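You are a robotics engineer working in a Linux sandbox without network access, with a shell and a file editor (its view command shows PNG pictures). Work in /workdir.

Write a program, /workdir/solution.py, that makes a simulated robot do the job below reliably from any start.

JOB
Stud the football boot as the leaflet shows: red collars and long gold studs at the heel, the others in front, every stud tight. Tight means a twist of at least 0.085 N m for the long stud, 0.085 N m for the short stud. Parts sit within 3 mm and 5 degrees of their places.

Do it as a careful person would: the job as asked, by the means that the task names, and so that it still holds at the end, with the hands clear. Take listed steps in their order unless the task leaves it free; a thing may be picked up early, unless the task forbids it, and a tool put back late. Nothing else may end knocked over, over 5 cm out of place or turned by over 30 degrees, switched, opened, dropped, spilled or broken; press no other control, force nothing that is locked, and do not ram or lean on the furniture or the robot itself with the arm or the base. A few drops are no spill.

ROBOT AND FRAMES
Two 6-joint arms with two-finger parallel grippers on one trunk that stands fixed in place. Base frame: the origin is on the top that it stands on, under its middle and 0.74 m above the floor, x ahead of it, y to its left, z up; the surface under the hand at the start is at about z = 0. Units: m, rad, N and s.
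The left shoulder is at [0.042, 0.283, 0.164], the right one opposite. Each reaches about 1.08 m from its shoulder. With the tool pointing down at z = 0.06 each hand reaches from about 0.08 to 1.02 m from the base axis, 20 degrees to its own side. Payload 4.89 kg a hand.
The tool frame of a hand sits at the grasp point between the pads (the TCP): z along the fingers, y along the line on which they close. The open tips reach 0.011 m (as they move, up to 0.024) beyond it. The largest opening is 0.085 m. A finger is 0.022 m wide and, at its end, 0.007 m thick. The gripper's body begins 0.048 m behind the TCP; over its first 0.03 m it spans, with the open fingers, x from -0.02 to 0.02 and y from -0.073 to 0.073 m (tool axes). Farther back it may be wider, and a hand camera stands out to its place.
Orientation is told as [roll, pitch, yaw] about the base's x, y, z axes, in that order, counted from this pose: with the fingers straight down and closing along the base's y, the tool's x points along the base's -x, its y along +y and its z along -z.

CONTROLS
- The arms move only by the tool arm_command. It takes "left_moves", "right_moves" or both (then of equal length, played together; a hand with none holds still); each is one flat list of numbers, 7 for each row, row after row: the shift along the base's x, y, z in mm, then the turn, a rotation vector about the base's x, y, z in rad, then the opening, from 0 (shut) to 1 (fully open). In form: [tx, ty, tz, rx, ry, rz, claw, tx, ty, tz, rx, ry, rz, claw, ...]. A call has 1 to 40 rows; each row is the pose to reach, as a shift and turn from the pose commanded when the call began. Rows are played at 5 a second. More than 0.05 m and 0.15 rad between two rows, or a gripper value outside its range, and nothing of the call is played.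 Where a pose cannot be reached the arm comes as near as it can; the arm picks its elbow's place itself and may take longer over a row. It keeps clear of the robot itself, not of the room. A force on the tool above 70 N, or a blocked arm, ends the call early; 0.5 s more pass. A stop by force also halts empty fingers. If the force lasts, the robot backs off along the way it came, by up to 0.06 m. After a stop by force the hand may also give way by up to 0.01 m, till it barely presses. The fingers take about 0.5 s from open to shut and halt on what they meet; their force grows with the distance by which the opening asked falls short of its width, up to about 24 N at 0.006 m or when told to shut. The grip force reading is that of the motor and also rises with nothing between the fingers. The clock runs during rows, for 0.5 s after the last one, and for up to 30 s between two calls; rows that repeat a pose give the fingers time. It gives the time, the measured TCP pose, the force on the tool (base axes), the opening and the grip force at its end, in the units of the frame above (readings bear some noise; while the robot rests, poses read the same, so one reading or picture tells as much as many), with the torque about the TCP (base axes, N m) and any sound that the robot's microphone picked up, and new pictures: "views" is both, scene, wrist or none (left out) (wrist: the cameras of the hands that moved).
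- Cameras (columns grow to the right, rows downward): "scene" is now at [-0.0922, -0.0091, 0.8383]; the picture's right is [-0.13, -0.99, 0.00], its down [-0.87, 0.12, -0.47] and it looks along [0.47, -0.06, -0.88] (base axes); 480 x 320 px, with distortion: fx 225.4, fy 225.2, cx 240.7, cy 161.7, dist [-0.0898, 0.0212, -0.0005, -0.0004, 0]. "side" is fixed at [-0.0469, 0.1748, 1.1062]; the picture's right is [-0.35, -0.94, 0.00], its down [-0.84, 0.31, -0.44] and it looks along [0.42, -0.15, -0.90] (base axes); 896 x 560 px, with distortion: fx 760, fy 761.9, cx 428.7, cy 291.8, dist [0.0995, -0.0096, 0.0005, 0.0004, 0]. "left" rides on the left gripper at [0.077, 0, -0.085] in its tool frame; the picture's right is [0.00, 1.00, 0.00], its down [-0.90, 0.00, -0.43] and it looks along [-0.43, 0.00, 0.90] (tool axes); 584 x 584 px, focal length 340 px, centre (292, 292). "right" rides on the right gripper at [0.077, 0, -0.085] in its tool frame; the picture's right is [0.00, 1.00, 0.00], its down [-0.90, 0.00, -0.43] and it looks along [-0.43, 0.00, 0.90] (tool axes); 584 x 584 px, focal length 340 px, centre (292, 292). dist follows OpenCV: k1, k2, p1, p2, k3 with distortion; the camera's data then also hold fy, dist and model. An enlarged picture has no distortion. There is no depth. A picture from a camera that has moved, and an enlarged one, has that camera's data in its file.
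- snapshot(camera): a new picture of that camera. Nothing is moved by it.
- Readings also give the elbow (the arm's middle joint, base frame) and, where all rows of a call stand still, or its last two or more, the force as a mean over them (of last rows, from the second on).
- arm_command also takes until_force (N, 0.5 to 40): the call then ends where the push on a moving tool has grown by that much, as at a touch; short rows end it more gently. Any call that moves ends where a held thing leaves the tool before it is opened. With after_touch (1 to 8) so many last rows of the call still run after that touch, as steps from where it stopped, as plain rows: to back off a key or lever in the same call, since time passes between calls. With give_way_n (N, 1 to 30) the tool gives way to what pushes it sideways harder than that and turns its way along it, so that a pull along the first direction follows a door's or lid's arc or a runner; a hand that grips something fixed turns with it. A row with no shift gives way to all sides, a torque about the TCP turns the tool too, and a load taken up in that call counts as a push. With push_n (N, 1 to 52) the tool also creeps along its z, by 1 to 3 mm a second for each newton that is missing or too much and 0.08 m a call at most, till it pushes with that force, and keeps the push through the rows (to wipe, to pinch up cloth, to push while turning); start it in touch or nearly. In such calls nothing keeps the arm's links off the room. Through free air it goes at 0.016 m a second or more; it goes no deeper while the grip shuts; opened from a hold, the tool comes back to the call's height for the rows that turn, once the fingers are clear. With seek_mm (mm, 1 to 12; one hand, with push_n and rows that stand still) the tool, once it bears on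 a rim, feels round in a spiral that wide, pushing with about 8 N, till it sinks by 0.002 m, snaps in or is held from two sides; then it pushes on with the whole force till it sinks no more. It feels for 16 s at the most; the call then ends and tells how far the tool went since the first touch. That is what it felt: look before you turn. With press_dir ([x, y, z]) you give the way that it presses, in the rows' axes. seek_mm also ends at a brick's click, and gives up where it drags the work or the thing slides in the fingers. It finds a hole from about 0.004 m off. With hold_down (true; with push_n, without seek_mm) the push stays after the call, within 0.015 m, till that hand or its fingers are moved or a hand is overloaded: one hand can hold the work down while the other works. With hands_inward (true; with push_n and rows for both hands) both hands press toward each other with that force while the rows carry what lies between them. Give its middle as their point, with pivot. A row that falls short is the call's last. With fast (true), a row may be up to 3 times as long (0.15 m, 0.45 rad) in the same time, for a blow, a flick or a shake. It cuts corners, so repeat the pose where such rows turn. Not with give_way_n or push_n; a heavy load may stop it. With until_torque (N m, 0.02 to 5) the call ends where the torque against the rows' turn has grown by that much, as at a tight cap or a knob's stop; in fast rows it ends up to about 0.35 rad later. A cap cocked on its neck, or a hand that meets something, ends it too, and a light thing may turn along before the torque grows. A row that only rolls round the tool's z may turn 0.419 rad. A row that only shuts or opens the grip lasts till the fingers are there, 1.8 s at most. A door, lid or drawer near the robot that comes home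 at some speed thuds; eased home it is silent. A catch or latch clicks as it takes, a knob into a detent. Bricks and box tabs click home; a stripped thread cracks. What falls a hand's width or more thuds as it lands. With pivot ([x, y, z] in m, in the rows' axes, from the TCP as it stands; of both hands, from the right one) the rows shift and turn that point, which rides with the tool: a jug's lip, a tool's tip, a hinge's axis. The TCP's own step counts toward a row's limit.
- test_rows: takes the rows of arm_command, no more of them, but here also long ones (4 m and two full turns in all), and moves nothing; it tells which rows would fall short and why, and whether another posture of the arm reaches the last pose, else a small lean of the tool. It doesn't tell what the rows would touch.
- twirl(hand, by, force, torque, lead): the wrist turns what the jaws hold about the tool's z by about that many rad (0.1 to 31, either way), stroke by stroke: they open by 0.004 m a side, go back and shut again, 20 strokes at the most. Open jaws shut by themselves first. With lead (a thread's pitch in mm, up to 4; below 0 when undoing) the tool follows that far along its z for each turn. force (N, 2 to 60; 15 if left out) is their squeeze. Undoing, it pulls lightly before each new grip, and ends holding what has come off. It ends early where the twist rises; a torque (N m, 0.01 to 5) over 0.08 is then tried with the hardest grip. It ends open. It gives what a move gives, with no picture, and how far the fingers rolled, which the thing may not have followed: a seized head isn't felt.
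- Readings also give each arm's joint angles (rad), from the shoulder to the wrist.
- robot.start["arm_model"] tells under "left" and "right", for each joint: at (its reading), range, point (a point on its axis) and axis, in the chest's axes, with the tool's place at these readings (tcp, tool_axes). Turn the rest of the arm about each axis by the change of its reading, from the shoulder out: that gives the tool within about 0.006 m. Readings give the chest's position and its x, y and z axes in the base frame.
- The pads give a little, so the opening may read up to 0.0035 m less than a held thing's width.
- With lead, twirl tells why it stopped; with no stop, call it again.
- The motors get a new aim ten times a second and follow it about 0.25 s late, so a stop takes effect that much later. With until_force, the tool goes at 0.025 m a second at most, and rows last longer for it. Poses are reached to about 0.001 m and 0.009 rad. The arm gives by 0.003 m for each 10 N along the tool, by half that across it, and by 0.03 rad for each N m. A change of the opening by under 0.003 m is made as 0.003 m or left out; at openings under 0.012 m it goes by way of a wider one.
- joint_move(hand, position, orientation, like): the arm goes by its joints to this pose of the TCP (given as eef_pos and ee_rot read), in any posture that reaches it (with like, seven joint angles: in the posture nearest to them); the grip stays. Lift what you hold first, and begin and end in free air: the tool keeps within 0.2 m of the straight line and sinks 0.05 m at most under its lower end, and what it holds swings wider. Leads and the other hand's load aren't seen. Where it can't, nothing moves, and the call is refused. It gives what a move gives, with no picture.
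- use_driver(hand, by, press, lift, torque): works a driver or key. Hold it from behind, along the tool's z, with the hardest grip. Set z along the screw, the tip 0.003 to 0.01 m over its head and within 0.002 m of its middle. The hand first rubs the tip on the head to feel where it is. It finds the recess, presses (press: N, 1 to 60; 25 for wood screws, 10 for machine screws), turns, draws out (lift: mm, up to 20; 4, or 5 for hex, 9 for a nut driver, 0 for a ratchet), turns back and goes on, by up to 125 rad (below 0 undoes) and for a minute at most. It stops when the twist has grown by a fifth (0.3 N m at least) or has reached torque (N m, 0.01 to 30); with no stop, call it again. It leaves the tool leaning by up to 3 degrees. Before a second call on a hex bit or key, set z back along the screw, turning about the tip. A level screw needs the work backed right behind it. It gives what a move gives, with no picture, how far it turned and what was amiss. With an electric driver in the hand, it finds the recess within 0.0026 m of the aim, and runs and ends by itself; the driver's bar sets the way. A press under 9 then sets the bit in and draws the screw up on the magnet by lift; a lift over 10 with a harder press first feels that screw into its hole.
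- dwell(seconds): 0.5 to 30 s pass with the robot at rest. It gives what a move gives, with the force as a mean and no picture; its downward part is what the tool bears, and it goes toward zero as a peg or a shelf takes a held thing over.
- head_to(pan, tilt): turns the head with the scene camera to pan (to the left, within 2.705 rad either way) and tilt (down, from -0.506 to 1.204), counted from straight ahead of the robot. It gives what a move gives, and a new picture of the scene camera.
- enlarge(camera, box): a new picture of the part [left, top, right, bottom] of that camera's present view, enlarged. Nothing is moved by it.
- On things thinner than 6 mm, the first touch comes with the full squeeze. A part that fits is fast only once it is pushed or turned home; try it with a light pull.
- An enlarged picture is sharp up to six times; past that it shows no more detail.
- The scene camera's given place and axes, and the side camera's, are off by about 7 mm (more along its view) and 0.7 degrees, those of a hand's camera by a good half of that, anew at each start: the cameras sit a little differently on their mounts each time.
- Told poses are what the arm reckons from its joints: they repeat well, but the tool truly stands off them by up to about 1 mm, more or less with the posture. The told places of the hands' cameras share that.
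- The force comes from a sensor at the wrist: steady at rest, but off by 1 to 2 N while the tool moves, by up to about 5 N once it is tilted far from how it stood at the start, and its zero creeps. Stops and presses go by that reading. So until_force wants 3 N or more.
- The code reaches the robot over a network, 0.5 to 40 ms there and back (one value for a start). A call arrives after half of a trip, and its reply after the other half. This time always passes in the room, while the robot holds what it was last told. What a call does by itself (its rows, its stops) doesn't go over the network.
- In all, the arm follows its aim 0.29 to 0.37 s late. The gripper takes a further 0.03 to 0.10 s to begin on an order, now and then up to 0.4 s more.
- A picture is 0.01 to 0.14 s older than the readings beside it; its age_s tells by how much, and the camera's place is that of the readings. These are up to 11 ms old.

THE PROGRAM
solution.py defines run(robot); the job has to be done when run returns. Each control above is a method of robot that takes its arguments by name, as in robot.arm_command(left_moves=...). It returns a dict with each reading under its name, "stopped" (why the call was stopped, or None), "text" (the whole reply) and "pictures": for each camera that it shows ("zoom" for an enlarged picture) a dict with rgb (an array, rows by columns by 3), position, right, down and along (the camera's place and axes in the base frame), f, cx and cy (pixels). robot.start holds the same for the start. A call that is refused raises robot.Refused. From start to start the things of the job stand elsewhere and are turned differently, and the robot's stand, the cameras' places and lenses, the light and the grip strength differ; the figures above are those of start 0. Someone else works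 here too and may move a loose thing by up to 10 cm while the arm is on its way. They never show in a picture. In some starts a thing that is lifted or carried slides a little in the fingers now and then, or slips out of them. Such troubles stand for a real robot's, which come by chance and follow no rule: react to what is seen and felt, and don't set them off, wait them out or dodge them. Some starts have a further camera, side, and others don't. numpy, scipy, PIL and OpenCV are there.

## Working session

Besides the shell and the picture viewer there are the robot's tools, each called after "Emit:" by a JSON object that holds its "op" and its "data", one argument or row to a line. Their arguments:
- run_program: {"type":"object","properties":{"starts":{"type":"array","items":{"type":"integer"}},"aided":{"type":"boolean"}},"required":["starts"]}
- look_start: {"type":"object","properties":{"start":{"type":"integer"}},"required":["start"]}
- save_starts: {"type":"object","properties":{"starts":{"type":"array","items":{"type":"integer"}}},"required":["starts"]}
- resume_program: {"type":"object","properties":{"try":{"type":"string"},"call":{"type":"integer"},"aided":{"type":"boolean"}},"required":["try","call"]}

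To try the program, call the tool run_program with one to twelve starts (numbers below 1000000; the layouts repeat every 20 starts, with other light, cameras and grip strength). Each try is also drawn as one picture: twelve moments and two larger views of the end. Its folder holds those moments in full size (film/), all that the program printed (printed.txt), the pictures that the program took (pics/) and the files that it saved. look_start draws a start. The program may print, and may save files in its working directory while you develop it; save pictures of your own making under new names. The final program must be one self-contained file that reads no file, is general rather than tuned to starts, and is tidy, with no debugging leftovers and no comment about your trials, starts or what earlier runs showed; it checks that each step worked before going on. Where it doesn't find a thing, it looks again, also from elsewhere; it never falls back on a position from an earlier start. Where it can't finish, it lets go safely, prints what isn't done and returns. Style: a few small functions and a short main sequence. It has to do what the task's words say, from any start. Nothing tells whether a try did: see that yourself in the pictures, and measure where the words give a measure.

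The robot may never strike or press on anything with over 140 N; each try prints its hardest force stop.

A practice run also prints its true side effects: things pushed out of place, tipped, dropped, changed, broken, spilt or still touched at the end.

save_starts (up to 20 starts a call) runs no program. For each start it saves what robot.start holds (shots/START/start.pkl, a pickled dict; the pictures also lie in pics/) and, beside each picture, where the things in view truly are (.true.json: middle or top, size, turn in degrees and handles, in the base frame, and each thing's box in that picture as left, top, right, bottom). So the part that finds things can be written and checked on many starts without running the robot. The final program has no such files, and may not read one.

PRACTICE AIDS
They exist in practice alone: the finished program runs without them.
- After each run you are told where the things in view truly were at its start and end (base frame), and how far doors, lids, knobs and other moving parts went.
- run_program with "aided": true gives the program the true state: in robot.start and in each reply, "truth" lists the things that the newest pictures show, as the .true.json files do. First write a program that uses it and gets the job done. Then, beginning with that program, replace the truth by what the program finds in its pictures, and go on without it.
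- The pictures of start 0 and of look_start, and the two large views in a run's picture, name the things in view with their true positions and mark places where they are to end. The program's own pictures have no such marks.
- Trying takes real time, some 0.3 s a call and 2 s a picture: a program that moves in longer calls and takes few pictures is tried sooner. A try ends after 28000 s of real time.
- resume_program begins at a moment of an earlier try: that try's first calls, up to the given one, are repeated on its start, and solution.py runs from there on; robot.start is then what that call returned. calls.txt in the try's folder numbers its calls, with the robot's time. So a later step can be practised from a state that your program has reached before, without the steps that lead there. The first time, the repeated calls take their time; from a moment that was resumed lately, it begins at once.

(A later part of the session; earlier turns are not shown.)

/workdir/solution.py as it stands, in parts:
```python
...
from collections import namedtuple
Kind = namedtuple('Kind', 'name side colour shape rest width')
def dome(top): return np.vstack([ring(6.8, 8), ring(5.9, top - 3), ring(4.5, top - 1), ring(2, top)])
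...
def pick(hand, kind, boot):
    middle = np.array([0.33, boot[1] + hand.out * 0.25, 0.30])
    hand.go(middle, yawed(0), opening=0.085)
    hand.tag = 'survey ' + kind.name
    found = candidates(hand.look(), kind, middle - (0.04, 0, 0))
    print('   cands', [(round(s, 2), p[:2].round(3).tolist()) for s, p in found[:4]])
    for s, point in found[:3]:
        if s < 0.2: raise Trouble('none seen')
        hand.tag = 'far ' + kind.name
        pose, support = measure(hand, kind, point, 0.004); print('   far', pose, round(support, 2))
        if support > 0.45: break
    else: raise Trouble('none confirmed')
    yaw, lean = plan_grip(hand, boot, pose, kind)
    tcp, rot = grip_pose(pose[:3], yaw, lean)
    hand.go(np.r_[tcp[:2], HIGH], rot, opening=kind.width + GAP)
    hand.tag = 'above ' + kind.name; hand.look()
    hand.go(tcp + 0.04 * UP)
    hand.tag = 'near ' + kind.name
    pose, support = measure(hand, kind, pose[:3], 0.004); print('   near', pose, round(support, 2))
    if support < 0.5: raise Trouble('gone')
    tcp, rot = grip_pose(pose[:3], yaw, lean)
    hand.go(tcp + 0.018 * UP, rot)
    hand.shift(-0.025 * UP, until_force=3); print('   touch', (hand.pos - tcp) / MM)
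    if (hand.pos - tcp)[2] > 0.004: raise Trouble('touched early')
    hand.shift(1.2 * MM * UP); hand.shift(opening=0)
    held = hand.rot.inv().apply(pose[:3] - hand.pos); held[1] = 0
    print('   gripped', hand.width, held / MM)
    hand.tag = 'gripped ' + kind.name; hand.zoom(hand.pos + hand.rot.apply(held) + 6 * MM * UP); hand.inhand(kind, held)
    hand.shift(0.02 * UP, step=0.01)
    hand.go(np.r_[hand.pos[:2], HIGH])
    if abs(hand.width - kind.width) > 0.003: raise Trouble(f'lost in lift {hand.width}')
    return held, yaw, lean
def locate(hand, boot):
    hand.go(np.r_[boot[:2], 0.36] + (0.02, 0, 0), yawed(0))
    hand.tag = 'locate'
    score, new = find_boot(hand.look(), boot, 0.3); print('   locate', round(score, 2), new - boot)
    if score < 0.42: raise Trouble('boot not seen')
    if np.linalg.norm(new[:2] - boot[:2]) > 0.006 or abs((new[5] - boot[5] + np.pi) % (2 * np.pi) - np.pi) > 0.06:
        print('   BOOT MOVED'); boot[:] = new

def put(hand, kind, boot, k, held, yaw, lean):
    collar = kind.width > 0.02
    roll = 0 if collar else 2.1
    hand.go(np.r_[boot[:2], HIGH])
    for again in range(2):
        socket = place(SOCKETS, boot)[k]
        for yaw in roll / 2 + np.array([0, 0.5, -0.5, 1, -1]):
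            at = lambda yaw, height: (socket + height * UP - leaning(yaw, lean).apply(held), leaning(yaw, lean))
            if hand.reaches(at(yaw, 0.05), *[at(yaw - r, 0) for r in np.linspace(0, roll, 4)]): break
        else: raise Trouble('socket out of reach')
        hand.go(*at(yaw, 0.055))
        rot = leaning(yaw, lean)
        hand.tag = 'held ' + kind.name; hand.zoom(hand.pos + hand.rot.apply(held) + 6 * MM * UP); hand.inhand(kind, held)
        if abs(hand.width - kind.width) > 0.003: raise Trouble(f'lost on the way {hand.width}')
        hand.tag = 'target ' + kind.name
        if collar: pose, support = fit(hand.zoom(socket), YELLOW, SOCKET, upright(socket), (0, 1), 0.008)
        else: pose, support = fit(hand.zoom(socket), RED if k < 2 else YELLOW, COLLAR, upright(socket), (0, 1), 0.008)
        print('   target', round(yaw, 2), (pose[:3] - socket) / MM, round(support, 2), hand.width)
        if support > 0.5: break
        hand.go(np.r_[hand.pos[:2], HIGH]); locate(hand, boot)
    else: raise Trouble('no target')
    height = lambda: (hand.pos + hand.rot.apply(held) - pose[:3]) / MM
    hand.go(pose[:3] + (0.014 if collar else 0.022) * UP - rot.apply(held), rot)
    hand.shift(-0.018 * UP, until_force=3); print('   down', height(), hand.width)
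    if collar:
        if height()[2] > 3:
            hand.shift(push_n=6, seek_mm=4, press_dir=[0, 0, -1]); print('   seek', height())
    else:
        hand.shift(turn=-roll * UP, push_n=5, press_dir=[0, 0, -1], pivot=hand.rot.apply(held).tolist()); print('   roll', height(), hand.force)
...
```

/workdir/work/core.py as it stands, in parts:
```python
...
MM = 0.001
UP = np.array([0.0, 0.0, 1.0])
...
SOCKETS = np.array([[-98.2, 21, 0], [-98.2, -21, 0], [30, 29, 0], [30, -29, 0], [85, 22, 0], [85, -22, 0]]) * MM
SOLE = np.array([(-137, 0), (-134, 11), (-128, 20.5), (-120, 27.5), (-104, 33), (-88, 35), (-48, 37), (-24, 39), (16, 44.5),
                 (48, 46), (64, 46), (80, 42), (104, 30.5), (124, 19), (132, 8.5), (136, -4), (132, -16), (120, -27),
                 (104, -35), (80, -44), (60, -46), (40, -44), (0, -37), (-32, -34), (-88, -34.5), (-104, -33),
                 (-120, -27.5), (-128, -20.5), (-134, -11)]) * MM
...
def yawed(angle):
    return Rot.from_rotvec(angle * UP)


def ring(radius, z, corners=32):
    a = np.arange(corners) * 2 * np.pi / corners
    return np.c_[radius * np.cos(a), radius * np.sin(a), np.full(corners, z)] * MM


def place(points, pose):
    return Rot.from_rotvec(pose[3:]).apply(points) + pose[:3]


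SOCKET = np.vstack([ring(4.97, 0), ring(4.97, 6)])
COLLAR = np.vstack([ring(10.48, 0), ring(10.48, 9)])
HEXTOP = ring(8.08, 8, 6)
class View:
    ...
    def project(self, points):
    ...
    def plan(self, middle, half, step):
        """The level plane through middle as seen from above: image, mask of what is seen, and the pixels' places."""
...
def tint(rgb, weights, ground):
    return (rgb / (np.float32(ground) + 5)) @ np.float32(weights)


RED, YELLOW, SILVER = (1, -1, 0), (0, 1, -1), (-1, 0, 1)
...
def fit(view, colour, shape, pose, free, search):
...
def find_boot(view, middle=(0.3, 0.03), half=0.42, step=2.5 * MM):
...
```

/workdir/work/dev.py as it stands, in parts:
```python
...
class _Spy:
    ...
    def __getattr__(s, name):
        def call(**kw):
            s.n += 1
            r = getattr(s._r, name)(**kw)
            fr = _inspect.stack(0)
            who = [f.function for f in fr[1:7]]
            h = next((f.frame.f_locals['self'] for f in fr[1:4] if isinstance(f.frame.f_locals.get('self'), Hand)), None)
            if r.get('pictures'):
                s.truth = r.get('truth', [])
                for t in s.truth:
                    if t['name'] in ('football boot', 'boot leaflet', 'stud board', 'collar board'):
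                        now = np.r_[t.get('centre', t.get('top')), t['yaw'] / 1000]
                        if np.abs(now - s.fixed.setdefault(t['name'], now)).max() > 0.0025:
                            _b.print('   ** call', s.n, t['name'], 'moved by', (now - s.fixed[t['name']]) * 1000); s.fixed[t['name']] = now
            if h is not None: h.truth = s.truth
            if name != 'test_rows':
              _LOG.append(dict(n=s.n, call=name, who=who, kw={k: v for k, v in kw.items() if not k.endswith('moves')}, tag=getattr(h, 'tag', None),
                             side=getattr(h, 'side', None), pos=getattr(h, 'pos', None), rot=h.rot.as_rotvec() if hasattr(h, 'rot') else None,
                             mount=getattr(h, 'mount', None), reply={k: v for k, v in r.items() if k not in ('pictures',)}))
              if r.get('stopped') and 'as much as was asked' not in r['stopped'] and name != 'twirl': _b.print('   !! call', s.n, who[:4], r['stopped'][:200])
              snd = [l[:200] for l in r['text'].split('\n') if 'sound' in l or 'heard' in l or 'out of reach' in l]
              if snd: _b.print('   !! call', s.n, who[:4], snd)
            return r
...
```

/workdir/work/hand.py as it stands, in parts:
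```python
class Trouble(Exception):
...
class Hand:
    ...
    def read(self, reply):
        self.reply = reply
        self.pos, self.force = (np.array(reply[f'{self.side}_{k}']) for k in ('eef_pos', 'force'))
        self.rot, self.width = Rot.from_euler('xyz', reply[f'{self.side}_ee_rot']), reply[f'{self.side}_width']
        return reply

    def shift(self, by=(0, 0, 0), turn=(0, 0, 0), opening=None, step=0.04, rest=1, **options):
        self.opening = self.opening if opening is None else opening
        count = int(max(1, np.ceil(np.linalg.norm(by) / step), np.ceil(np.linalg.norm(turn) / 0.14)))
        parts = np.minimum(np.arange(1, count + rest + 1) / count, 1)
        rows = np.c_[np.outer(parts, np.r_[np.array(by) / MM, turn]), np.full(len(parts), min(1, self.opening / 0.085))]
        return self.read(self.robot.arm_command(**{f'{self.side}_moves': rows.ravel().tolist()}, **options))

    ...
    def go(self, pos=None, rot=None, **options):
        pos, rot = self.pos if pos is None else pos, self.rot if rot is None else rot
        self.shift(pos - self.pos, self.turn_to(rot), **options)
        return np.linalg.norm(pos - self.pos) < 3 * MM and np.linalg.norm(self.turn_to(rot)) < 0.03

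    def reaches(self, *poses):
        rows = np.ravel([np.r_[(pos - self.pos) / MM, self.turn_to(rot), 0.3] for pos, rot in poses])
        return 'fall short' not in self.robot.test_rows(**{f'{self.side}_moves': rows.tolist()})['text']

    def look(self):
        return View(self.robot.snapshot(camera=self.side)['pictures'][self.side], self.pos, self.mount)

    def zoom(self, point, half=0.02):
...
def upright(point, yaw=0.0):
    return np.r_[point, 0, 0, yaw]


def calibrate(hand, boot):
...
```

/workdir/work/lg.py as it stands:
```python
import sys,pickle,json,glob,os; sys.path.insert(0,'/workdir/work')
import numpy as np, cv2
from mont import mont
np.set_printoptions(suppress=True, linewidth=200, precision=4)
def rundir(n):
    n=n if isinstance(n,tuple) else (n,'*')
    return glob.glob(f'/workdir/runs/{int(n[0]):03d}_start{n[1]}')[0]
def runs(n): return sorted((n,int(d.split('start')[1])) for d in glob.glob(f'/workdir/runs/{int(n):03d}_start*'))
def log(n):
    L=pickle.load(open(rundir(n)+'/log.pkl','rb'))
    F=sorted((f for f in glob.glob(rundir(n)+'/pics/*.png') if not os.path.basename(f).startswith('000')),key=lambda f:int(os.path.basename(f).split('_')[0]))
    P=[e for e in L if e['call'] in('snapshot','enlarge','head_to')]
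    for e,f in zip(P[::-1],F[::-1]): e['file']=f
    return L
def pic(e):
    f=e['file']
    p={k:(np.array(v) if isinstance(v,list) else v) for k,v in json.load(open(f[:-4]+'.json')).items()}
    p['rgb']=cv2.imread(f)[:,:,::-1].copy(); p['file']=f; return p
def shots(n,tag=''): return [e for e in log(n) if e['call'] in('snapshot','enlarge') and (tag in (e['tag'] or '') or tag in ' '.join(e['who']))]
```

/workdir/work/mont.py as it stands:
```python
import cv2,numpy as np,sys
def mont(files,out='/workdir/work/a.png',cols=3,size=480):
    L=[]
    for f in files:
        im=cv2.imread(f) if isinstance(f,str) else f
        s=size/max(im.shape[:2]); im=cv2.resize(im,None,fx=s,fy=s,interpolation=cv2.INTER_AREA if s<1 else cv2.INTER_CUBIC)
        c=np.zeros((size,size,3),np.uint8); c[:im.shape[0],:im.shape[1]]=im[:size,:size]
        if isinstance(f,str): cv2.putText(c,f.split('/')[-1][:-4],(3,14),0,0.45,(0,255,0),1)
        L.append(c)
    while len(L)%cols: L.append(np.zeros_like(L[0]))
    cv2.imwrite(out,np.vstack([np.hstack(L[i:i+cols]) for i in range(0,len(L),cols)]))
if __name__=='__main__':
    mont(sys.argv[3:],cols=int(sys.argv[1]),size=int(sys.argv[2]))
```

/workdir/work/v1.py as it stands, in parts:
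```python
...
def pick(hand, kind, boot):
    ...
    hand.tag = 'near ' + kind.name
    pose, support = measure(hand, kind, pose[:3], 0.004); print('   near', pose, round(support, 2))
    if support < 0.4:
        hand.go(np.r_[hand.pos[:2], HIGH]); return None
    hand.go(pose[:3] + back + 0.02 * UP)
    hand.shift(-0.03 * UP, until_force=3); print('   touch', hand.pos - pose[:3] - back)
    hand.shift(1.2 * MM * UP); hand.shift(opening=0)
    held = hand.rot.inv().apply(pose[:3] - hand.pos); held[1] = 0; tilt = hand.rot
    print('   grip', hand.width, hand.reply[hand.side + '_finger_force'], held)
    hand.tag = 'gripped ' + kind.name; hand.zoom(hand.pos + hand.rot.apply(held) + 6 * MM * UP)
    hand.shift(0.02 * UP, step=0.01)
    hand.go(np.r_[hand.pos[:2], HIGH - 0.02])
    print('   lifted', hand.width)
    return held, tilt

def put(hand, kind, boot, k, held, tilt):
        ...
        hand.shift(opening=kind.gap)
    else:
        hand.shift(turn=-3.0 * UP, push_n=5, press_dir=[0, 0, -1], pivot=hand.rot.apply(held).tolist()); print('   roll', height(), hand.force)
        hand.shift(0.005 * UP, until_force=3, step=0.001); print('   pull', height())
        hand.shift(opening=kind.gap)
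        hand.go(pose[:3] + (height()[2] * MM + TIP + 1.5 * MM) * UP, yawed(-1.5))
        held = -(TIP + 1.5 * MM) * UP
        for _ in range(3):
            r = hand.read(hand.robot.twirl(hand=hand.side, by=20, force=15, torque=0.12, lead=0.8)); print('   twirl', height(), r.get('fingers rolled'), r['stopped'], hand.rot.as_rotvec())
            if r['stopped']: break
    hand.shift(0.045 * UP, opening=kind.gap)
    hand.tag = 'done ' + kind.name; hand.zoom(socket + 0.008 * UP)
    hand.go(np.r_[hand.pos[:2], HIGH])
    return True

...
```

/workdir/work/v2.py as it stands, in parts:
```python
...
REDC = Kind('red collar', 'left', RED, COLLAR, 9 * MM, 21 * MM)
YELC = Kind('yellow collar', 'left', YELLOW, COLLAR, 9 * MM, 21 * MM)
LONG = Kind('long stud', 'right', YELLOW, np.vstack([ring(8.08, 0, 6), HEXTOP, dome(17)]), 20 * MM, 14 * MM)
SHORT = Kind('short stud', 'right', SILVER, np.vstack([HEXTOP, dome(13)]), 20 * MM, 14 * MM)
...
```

```bash
cd /workdir; cat > work/e1.py <<'E'
import sys; sys.path.insert(0,'/workdir/work')
from lg import *
for f in ('core','hand','v2'): exec(open(f'work/{f}.py').read())
K={k.name:k for k in (REDC,YELC,LONG,SHORT)}
import collections
R=collections.defaultdict(list)
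for r in runs(15)[:8]:
    for e in shots(r):
        w,_,name=(e['tag'] or '').partition(' ')
        if e['call']!='enlarge' or w not in('far','near','done'): continue
        k=K[name]; v=View(pic(e),e['pos'],e['mount'])
        T=[t for t in e['reply']['truth'] if t['name'].split()[0]==name.split()[0]]
        if not T: continue
        t=min(T,key=lambda t:np.linalg.norm(v.project(np.array(t['centre']))-np.array(v.rgb.shape[:2])/2))
        p=np.r_[t['centre'][:2],k.rest if w!='done' else (0.165 if k.width>0.02 else 0.178)]
        if np.linalg.norm(v.project(p)-np.array(v.rgb.shape[:2])/2)>150: continue
        q=p+(p-v.eye)*(-0.009/(p-v.eye)[2])
        if k.width>0.02: pose,s=fit(v,k.colour,k.shape,upright(q),(0,1,2),0.004)
        else: pose,s=max((fit(v,k.colour,k.shape,upright(q,a),(0,1,2,5),0.004) for a in (0,.35,.7)),key=lambda f:f[1])
        R[w,name].append(((pose[2]-p[2])*1000,s))
for k,v in sorted(R.items()):
    v=np.array(v); print(k,len(v),'dz',np.percentile(v[:,0],[0,10,50,90,100]).round(1),'support',np.percentile(v[:,1],[0,10,50]).round(2))
E
time python3 work/e1.py
```

```text
('done', 'long stud') 15 dz [-0.2  0.2  0.5  1.1  1.6] support [0.96 0.96 0.97]
('done', 'red collar') 16 dz [-7.1  0.2  0.4  0.7  0.8] support [0.49 0.96 0.97]
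('done', 'short stud') 24 dz [-31.3  -1.5  -0.1   0.9   2. ] support [0.44 0.49 0.62]
('done', 'yellow collar') 25 dz [-20.3 -17.8   0.2   0.6   0.8] support [0.44 0.46 0.96]
('far', 'long stud') 16 dz [-15.2 -11.5  -2.4  -0.6   0.2] support [0.68 0.75 0.96]
('far', 'red collar') 17 dz [-12.5 -10.7   1.1   2.    3. ] support [0.57 0.65 0.92]
('far', 'short stud') 25 dz [1.2 1.4 2.3 3.5 3.9] support [1. 1. 1.]
('far', 'yellow collar') 28 dz [-2.   0.9  2.8  5.6  7.6] support [0.9  0.93 0.97]
('near', 'long stud') 16 dz [-0.4 -0.3  0.1  0.5  0.6] support [0.96 0.97 0.99]
('near', 'red collar') 16 dz [0.3 0.5 0.7 1.  1.1] support [0.96 0.97 0.99]
('near', 'short stud') 25 dz [-26.2 -11.    0.7   1.8   2. ] support [0.57 0.74 1.  ]
('near', 'yellow collar') 26 dz [-19.9 -18.9   0.6   0.9   1.1] support [0.4  0.45 0.99]
real	0m25.969s
user	0m24.163s
sys	0m0.310s
```

```bash
cd /workdir; cat > work/v3.py <<'E'

from collections import namedtuple
Kind = namedtuple('Kind', 'name side colour shape rest width')
def dome(top): return np.vstack([ring(6.8, 8), ring(5.9, top - 3), ring(4.5, top - 1), ring(2, top)])
REDC = Kind('red collar', 'left', RED, COLLAR, 9 * MM, 21 * MM)
YELC = Kind('yellow collar', 'left', YELLOW, COLLAR, 9 * MM, 21 * MM)
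LONG = Kind('long stud', 'right', YELLOW, np.vstack([ring(8.08, 0, 6), HEXTOP, dome(17)]), 20 * MM, 14 * MM)
SHORT = Kind('short stud', 'right', SILVER, np.vstack([HEXTOP, dome(13)]), 20 * MM, 14 * MM)
TIP = 0.0235
HIGH = 0.26
GAP = 0.010

def candidates(view, kind, middle):
    step = MM
    rgb, seen, grid = view.plan(np.r_[middle[:2], kind.rest + 8 * MM], 0.22, step)
    ground = cv2.medianBlur(rgb, 45)
    t = np.clip(tint(rgb, kind.colour, ground), -0.1, 0.5) * seen
    r = kind.width / 2 / step
    d = np.hypot(*np.mgrid[-20:21, -20:21])
    inside = (d < r) & (d > (5 if kind.width > 0.02 else -1)); outside = (d > r + 4) & (d < r + 9)
    score = cv2.filter2D(t, -1, inside / inside.sum()) - 2 * cv2.filter2D(abs(t), -1, outside / outside.sum())
    out = []
    for _ in range(8):
        _, s, _, (u, v) = cv2.minMaxLoc(score)
        out.append((s, grid[v, u] - 8 * MM * UP)); cv2.circle(score, (u, v), 15, -9, -1)
    return out

def measure(hand, kind, point, search):
    view = hand.zoom(point + 6 * MM * UP, 0.022)
    if kind.width > 0.02:
        return fit(view, kind.colour, kind.shape, upright(point), (0, 1), search)
    return max((fit(view, kind.colour, kind.shape, upright(point, a), (0, 1, 5), search) for a in (0, 0.35, 0.7)), key=lambda f: f[1])

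BODY = np.vstack([ring(41, z, 16) for z in (100, 130, 160)] + [np.array([(x, y, z) for x, ys, zs in ((-98, (-18, 18), (88, 115)), (59, (-16, 16), (85, 120)), (-16, (-68, 68), (40, 75)), (16, (-68, 68), (40, 75))) for y in ys for z in zs]) * MM])

def clearance(boot, tcp, rot):
    local = Rot.from_rotvec(boot[3:]).inv().apply(rot.apply(BODY) + tcp - boot[:3])
    return min(-cv2.pointPolygonTest(np.float32(SOLE), tuple(p[:2]), True) for p in local)

def leaning(yaw, lean): return yawed(yaw) * Rot.from_euler('y', lean)

def grip_pose(point, yaw, lean):
    rot, ahead = leaning(yaw, lean), np.clip(25 * lean, -6, 6) * MM
    return point + rot.apply([-ahead, 0, TIP]) + (11 * MM - abs(ahead)) * abs(np.sin(lean)) * UP, rot

def plan_grip(hand, boot, pose, kind):
    yaws = np.radians(np.arange(-120, 121, 15)) if kind.width > 0.02 else (pose[5] + np.pi / 6) % (np.pi / 3) - np.pi / 6 + np.pi / 3 * np.arange(-2, 3)
    options = []
    for yaw in yaws:
        for lean in np.arange(-0.48, 0.5, 0.08):
            tcp, rot = grip_pose(pose[:3], yaw, lean)
            if np.linalg.norm((tcp + rot.apply(0.242 * UP))[:2] - hand.shoulder) > 0.25 - 0.1 * abs(lean):
                options.append((abs(yaw) + 10 * abs(lean) + 500 * max(0, 0.015 - clearance(boot, tcp, rot)), yaw, lean))
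    for n, (c, yaw, lean) in enumerate(sorted(options)[:40]):
        tcp, rot = grip_pose(pose[:3], yaw, lean)
        if hand.reaches((np.r_[tcp[:2], HIGH], rot), (tcp - 0.008 * UP, rot)):
            print('   grip', n, round(c, 2), round(yaw, 2), round(lean, 2), round(clearance(boot, tcp, rot), 3))
            return yaw, lean
    raise Trouble('no grip')

def holds(hand, kind): return abs(hand.width - kind.width) < 0.003

def pick(hand, kind, boot):
    middle = np.array([0.33, boot[1] + hand.out * 0.25, 0.30])
    hand.go(middle, yawed(0), opening=0.085)
    hand.tag = 'survey ' + kind.name
    found = candidates(hand.look(), kind, middle - (0.04, 0, 0))
    print('   cands', [(round(s, 2), p[:2].round(3).tolist()) for s, p in found[:4]])
    for s, point in found[:3]:
        if s < 0.2: raise Trouble('none seen')
        hand.tag = 'far ' + kind.name
        pose, support = measure(hand, kind, point, 0.004); print('   far', pose, round(support, 2))
        if support > 0.45: break
    else: raise Trouble('none confirmed')
    yaw, lean = plan_grip(hand, boot, pose, kind)
    tcp, rot = grip_pose(pose[:3], yaw, lean)
    hand.go(np.r_[tcp[:2], HIGH], rot, opening=kind.width + GAP)
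    hand.go(tcp + rot.apply(0.05 * UP))
    hand.tag = 'near ' + kind.name
    pose, support = measure(hand, kind, pose[:3], 0.004); print('   near', pose, round(support, 2))
    if support < 0.5: raise Trouble('gone')
    tcp, rot = grip_pose(pose[:3], yaw, lean)
    hand.go(tcp + 0.02 * UP, rot)
    hand.shift(-0.027 * UP, until_force=3); print('   touch', (hand.pos - tcp) / MM)
    if (hand.pos - tcp)[2] > 0.004: raise Trouble('touched early')
    hand.shift(1.2 * MM * UP); hand.shift(opening=0)
    held = hand.rot.inv().apply(pose[:3] - hand.pos); held[1] = 0
    print('   gripped', hand.width, held / MM, hand.reply[hand.side + '_finger_force'])
    if not holds(hand, kind): raise Trouble(f'missed {hand.width}')
    hand.shift(0.02 * UP, step=0.01)
    if not holds(hand, kind): raise Trouble(f'lost at once {hand.width} {hand.pos}')
    hand.go(np.r_[hand.pos[:2], HIGH])
    if not holds(hand, kind): raise Trouble(f'lost in lift {hand.width} {hand.pos}')
    return held, yaw, lean

def locate(hand, boot):
    hand.go(np.r_[boot[:2], 0.36] + (0.02, 0, 0), yawed(0))
    hand.tag = 'locate'
    score, new = find_boot(hand.look(), boot, 0.3); print('   locate', round(score, 2), new - boot)
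    if score < 0.42: raise Trouble('boot not seen')
    if np.linalg.norm(new[:2] - boot[:2]) > 0.006 or abs((new[5] - boot[5] + np.pi) % (2 * np.pi) - np.pi) > 0.06:
        print('   BOOT MOVED'); boot[:] = new

def put(hand, kind, boot, k, held, yaw, lean):
    collar = kind.width > 0.02
    roll = 0 if collar else 2.1
    hand.go(np.r_[boot[:2], HIGH])
    if not holds(hand, kind): raise Trouble(f'lost over {hand.width} {hand.pos}')
    for again in range(2):
        socket = place(SOCKETS, boot)[k]
        for yaw in roll / 2 + np.array([0, 0.5, -0.5, 1, -1]):
            at = lambda yaw, height: (socket + leaning(yaw, lean).apply(height * UP - held), leaning(yaw, lean))
            if hand.reaches(at(yaw, 0.05), *[at(yaw - r, 0) for r in np.linspace(0, roll, 4)]): break
        else: raise Trouble('socket out of reach')
        hand.go(*at(yaw, 0.055))
        rot = leaning(yaw, lean)
        hand.tag = 'held ' + kind.name; hand.zoom(hand.pos + hand.rot.apply(held) + 6 * MM * UP); hand.inhand(kind, held)
        if not holds(hand, kind): raise Trouble(f'lost on the way {hand.width} {hand.pos}')
        hand.tag = 'target ' + kind.name
        if collar: pose, support = fit(hand.zoom(socket), YELLOW, SOCKET, upright(socket), (0, 1), 0.008)
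        else: pose, support = fit(hand.zoom(socket), RED if k < 2 else YELLOW, COLLAR, upright(socket), (0, 1), 0.008)
        print('   target', round(yaw, 2), (pose[:3] - socket) / MM, round(support, 2), hand.width)
        if support > 0.5: break
        hand.go(np.r_[hand.pos[:2], HIGH]); locate(hand, boot)
    else: raise Trouble('no target')
    height = lambda: (hand.pos + hand.rot.apply(held) - pose[:3]) / MM
    hand.go(pose[:3] + (0.016 if collar else 0.024) * UP - rot.apply(held), rot)
    hand.shift(-0.02 * UP, until_force=3); print('   down', height(), hand.width)
    if not holds(hand, kind): raise Trouble(f'lost going down {hand.width} {hand.pos}')
    if collar:
        if height()[2] > 3:
            hand.shift(push_n=6, seek_mm=4, press_dir=[0, 0, -1]); print('   seek', height())
        hand.shift(opening=kind.width + GAP)
    else:
        hand.shift(turn=-roll * UP, push_n=5, press_dir=[0, 0, -1], pivot=hand.rot.apply(held).tolist()); print('   roll', height(), hand.force)
        before = height()[2]
        hand.shift(0.005 * UP, until_force=3, step=0.001); print('   pull', height())
        if height()[2] > before + 2: raise Trouble('thread not caught')
        hand.shift(opening=kind.width + GAP)
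        turned, yaw = 0, yaw - roll
        for _ in range(5):
            hand.go(pose[:3] + (12.8 + 1.5 - turned * 0.8 / 2 / np.pi) * MM * UP + TIP * UP, yawed(yaw))
            r = hand.read(hand.robot.twirl(hand=hand.side, by=4 * np.pi, force=15, torque=0.12, lead=0.8))
            turned += r['fingers rolled']; yaw = hand.rot.as_euler('ZYX')[0]
            print('   twirl', (hand.pos - pose[:3]) / MM, r.get('fingers rolled'), r['strokes'], r['stopped'], hand.rot.as_euler('ZYX'), hand.reply[hand.side + '_torque'])
            if r['stopped']: break
        print('   turned', turned)
        if 'torque asked' not in (r['stopped'] or ''): print('   TROUBLE not tight')
    hand.shift(0.05 * UP, opening=kind.width + GAP)
    hand.tag = 'done ' + kind.name; hand.zoom(socket + 0.008 * UP)
    print('   done', [(t['name'], ((np.array(t['centre']) - pose[:3]) / MM).round(1).tolist(), t['tilt']) for t in hand.truth if np.linalg.norm(np.array(t['centre']) - socket) < 0.03 and 'tilt' in t])
    hand.go(np.r_[hand.pos[:2], HIGH])

def park(hand):
    hand.go(np.r_[hand.pos[:2], max(0.3, hand.pos[2])])
    hand.go(np.array([0.34, 0.35 * hand.out, 0.33]), yawed(0))
    hand.go(np.array([0.25, 0.9 * hand.out, 0.40]))

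def run(robot):
    hands = {s: Hand(robot, s) for s in ('left', 'right')}
    _, boot = find_boot(View(robot.start['pictures']['scene']))
    for h in hands.values(): park(h)
    for s in ('right', 'left'):
        hands[s].tag = 'calib'
        hands[s].go(np.array([0.34, 0.35 * hands[s].out, 0.33]))
        boot = calibrate(hands[s], boot); park(hands[s])
    for kind, sockets in ((REDC, (0, 1)), (LONG, (0, 1)), (YELC, (2, 3, 4, 5)), (SHORT, (2, 3, 4, 5))):
        hand = hands[kind.side]
        for k in sockets:
            for attempt in range(3):
                print(kind.name, k, 't', hand.reply['t'], 'call', robot.n)
                try:
                    put(hand, kind, boot, k, *pick(hand, kind, boot))
                    break
                except Trouble as why:
                    print('   TROUBLE', kind.name, why)
                    hand.go(np.r_[hand.pos[:2], max(HIGH, hand.pos[2])])
                    if holds(hand, kind): return
        park(hand)
E
cat work/core.py work/hand.py work/v3.py work/dev.py > solution.py; python3 -c "import solution"
```

```text
(no output)
```

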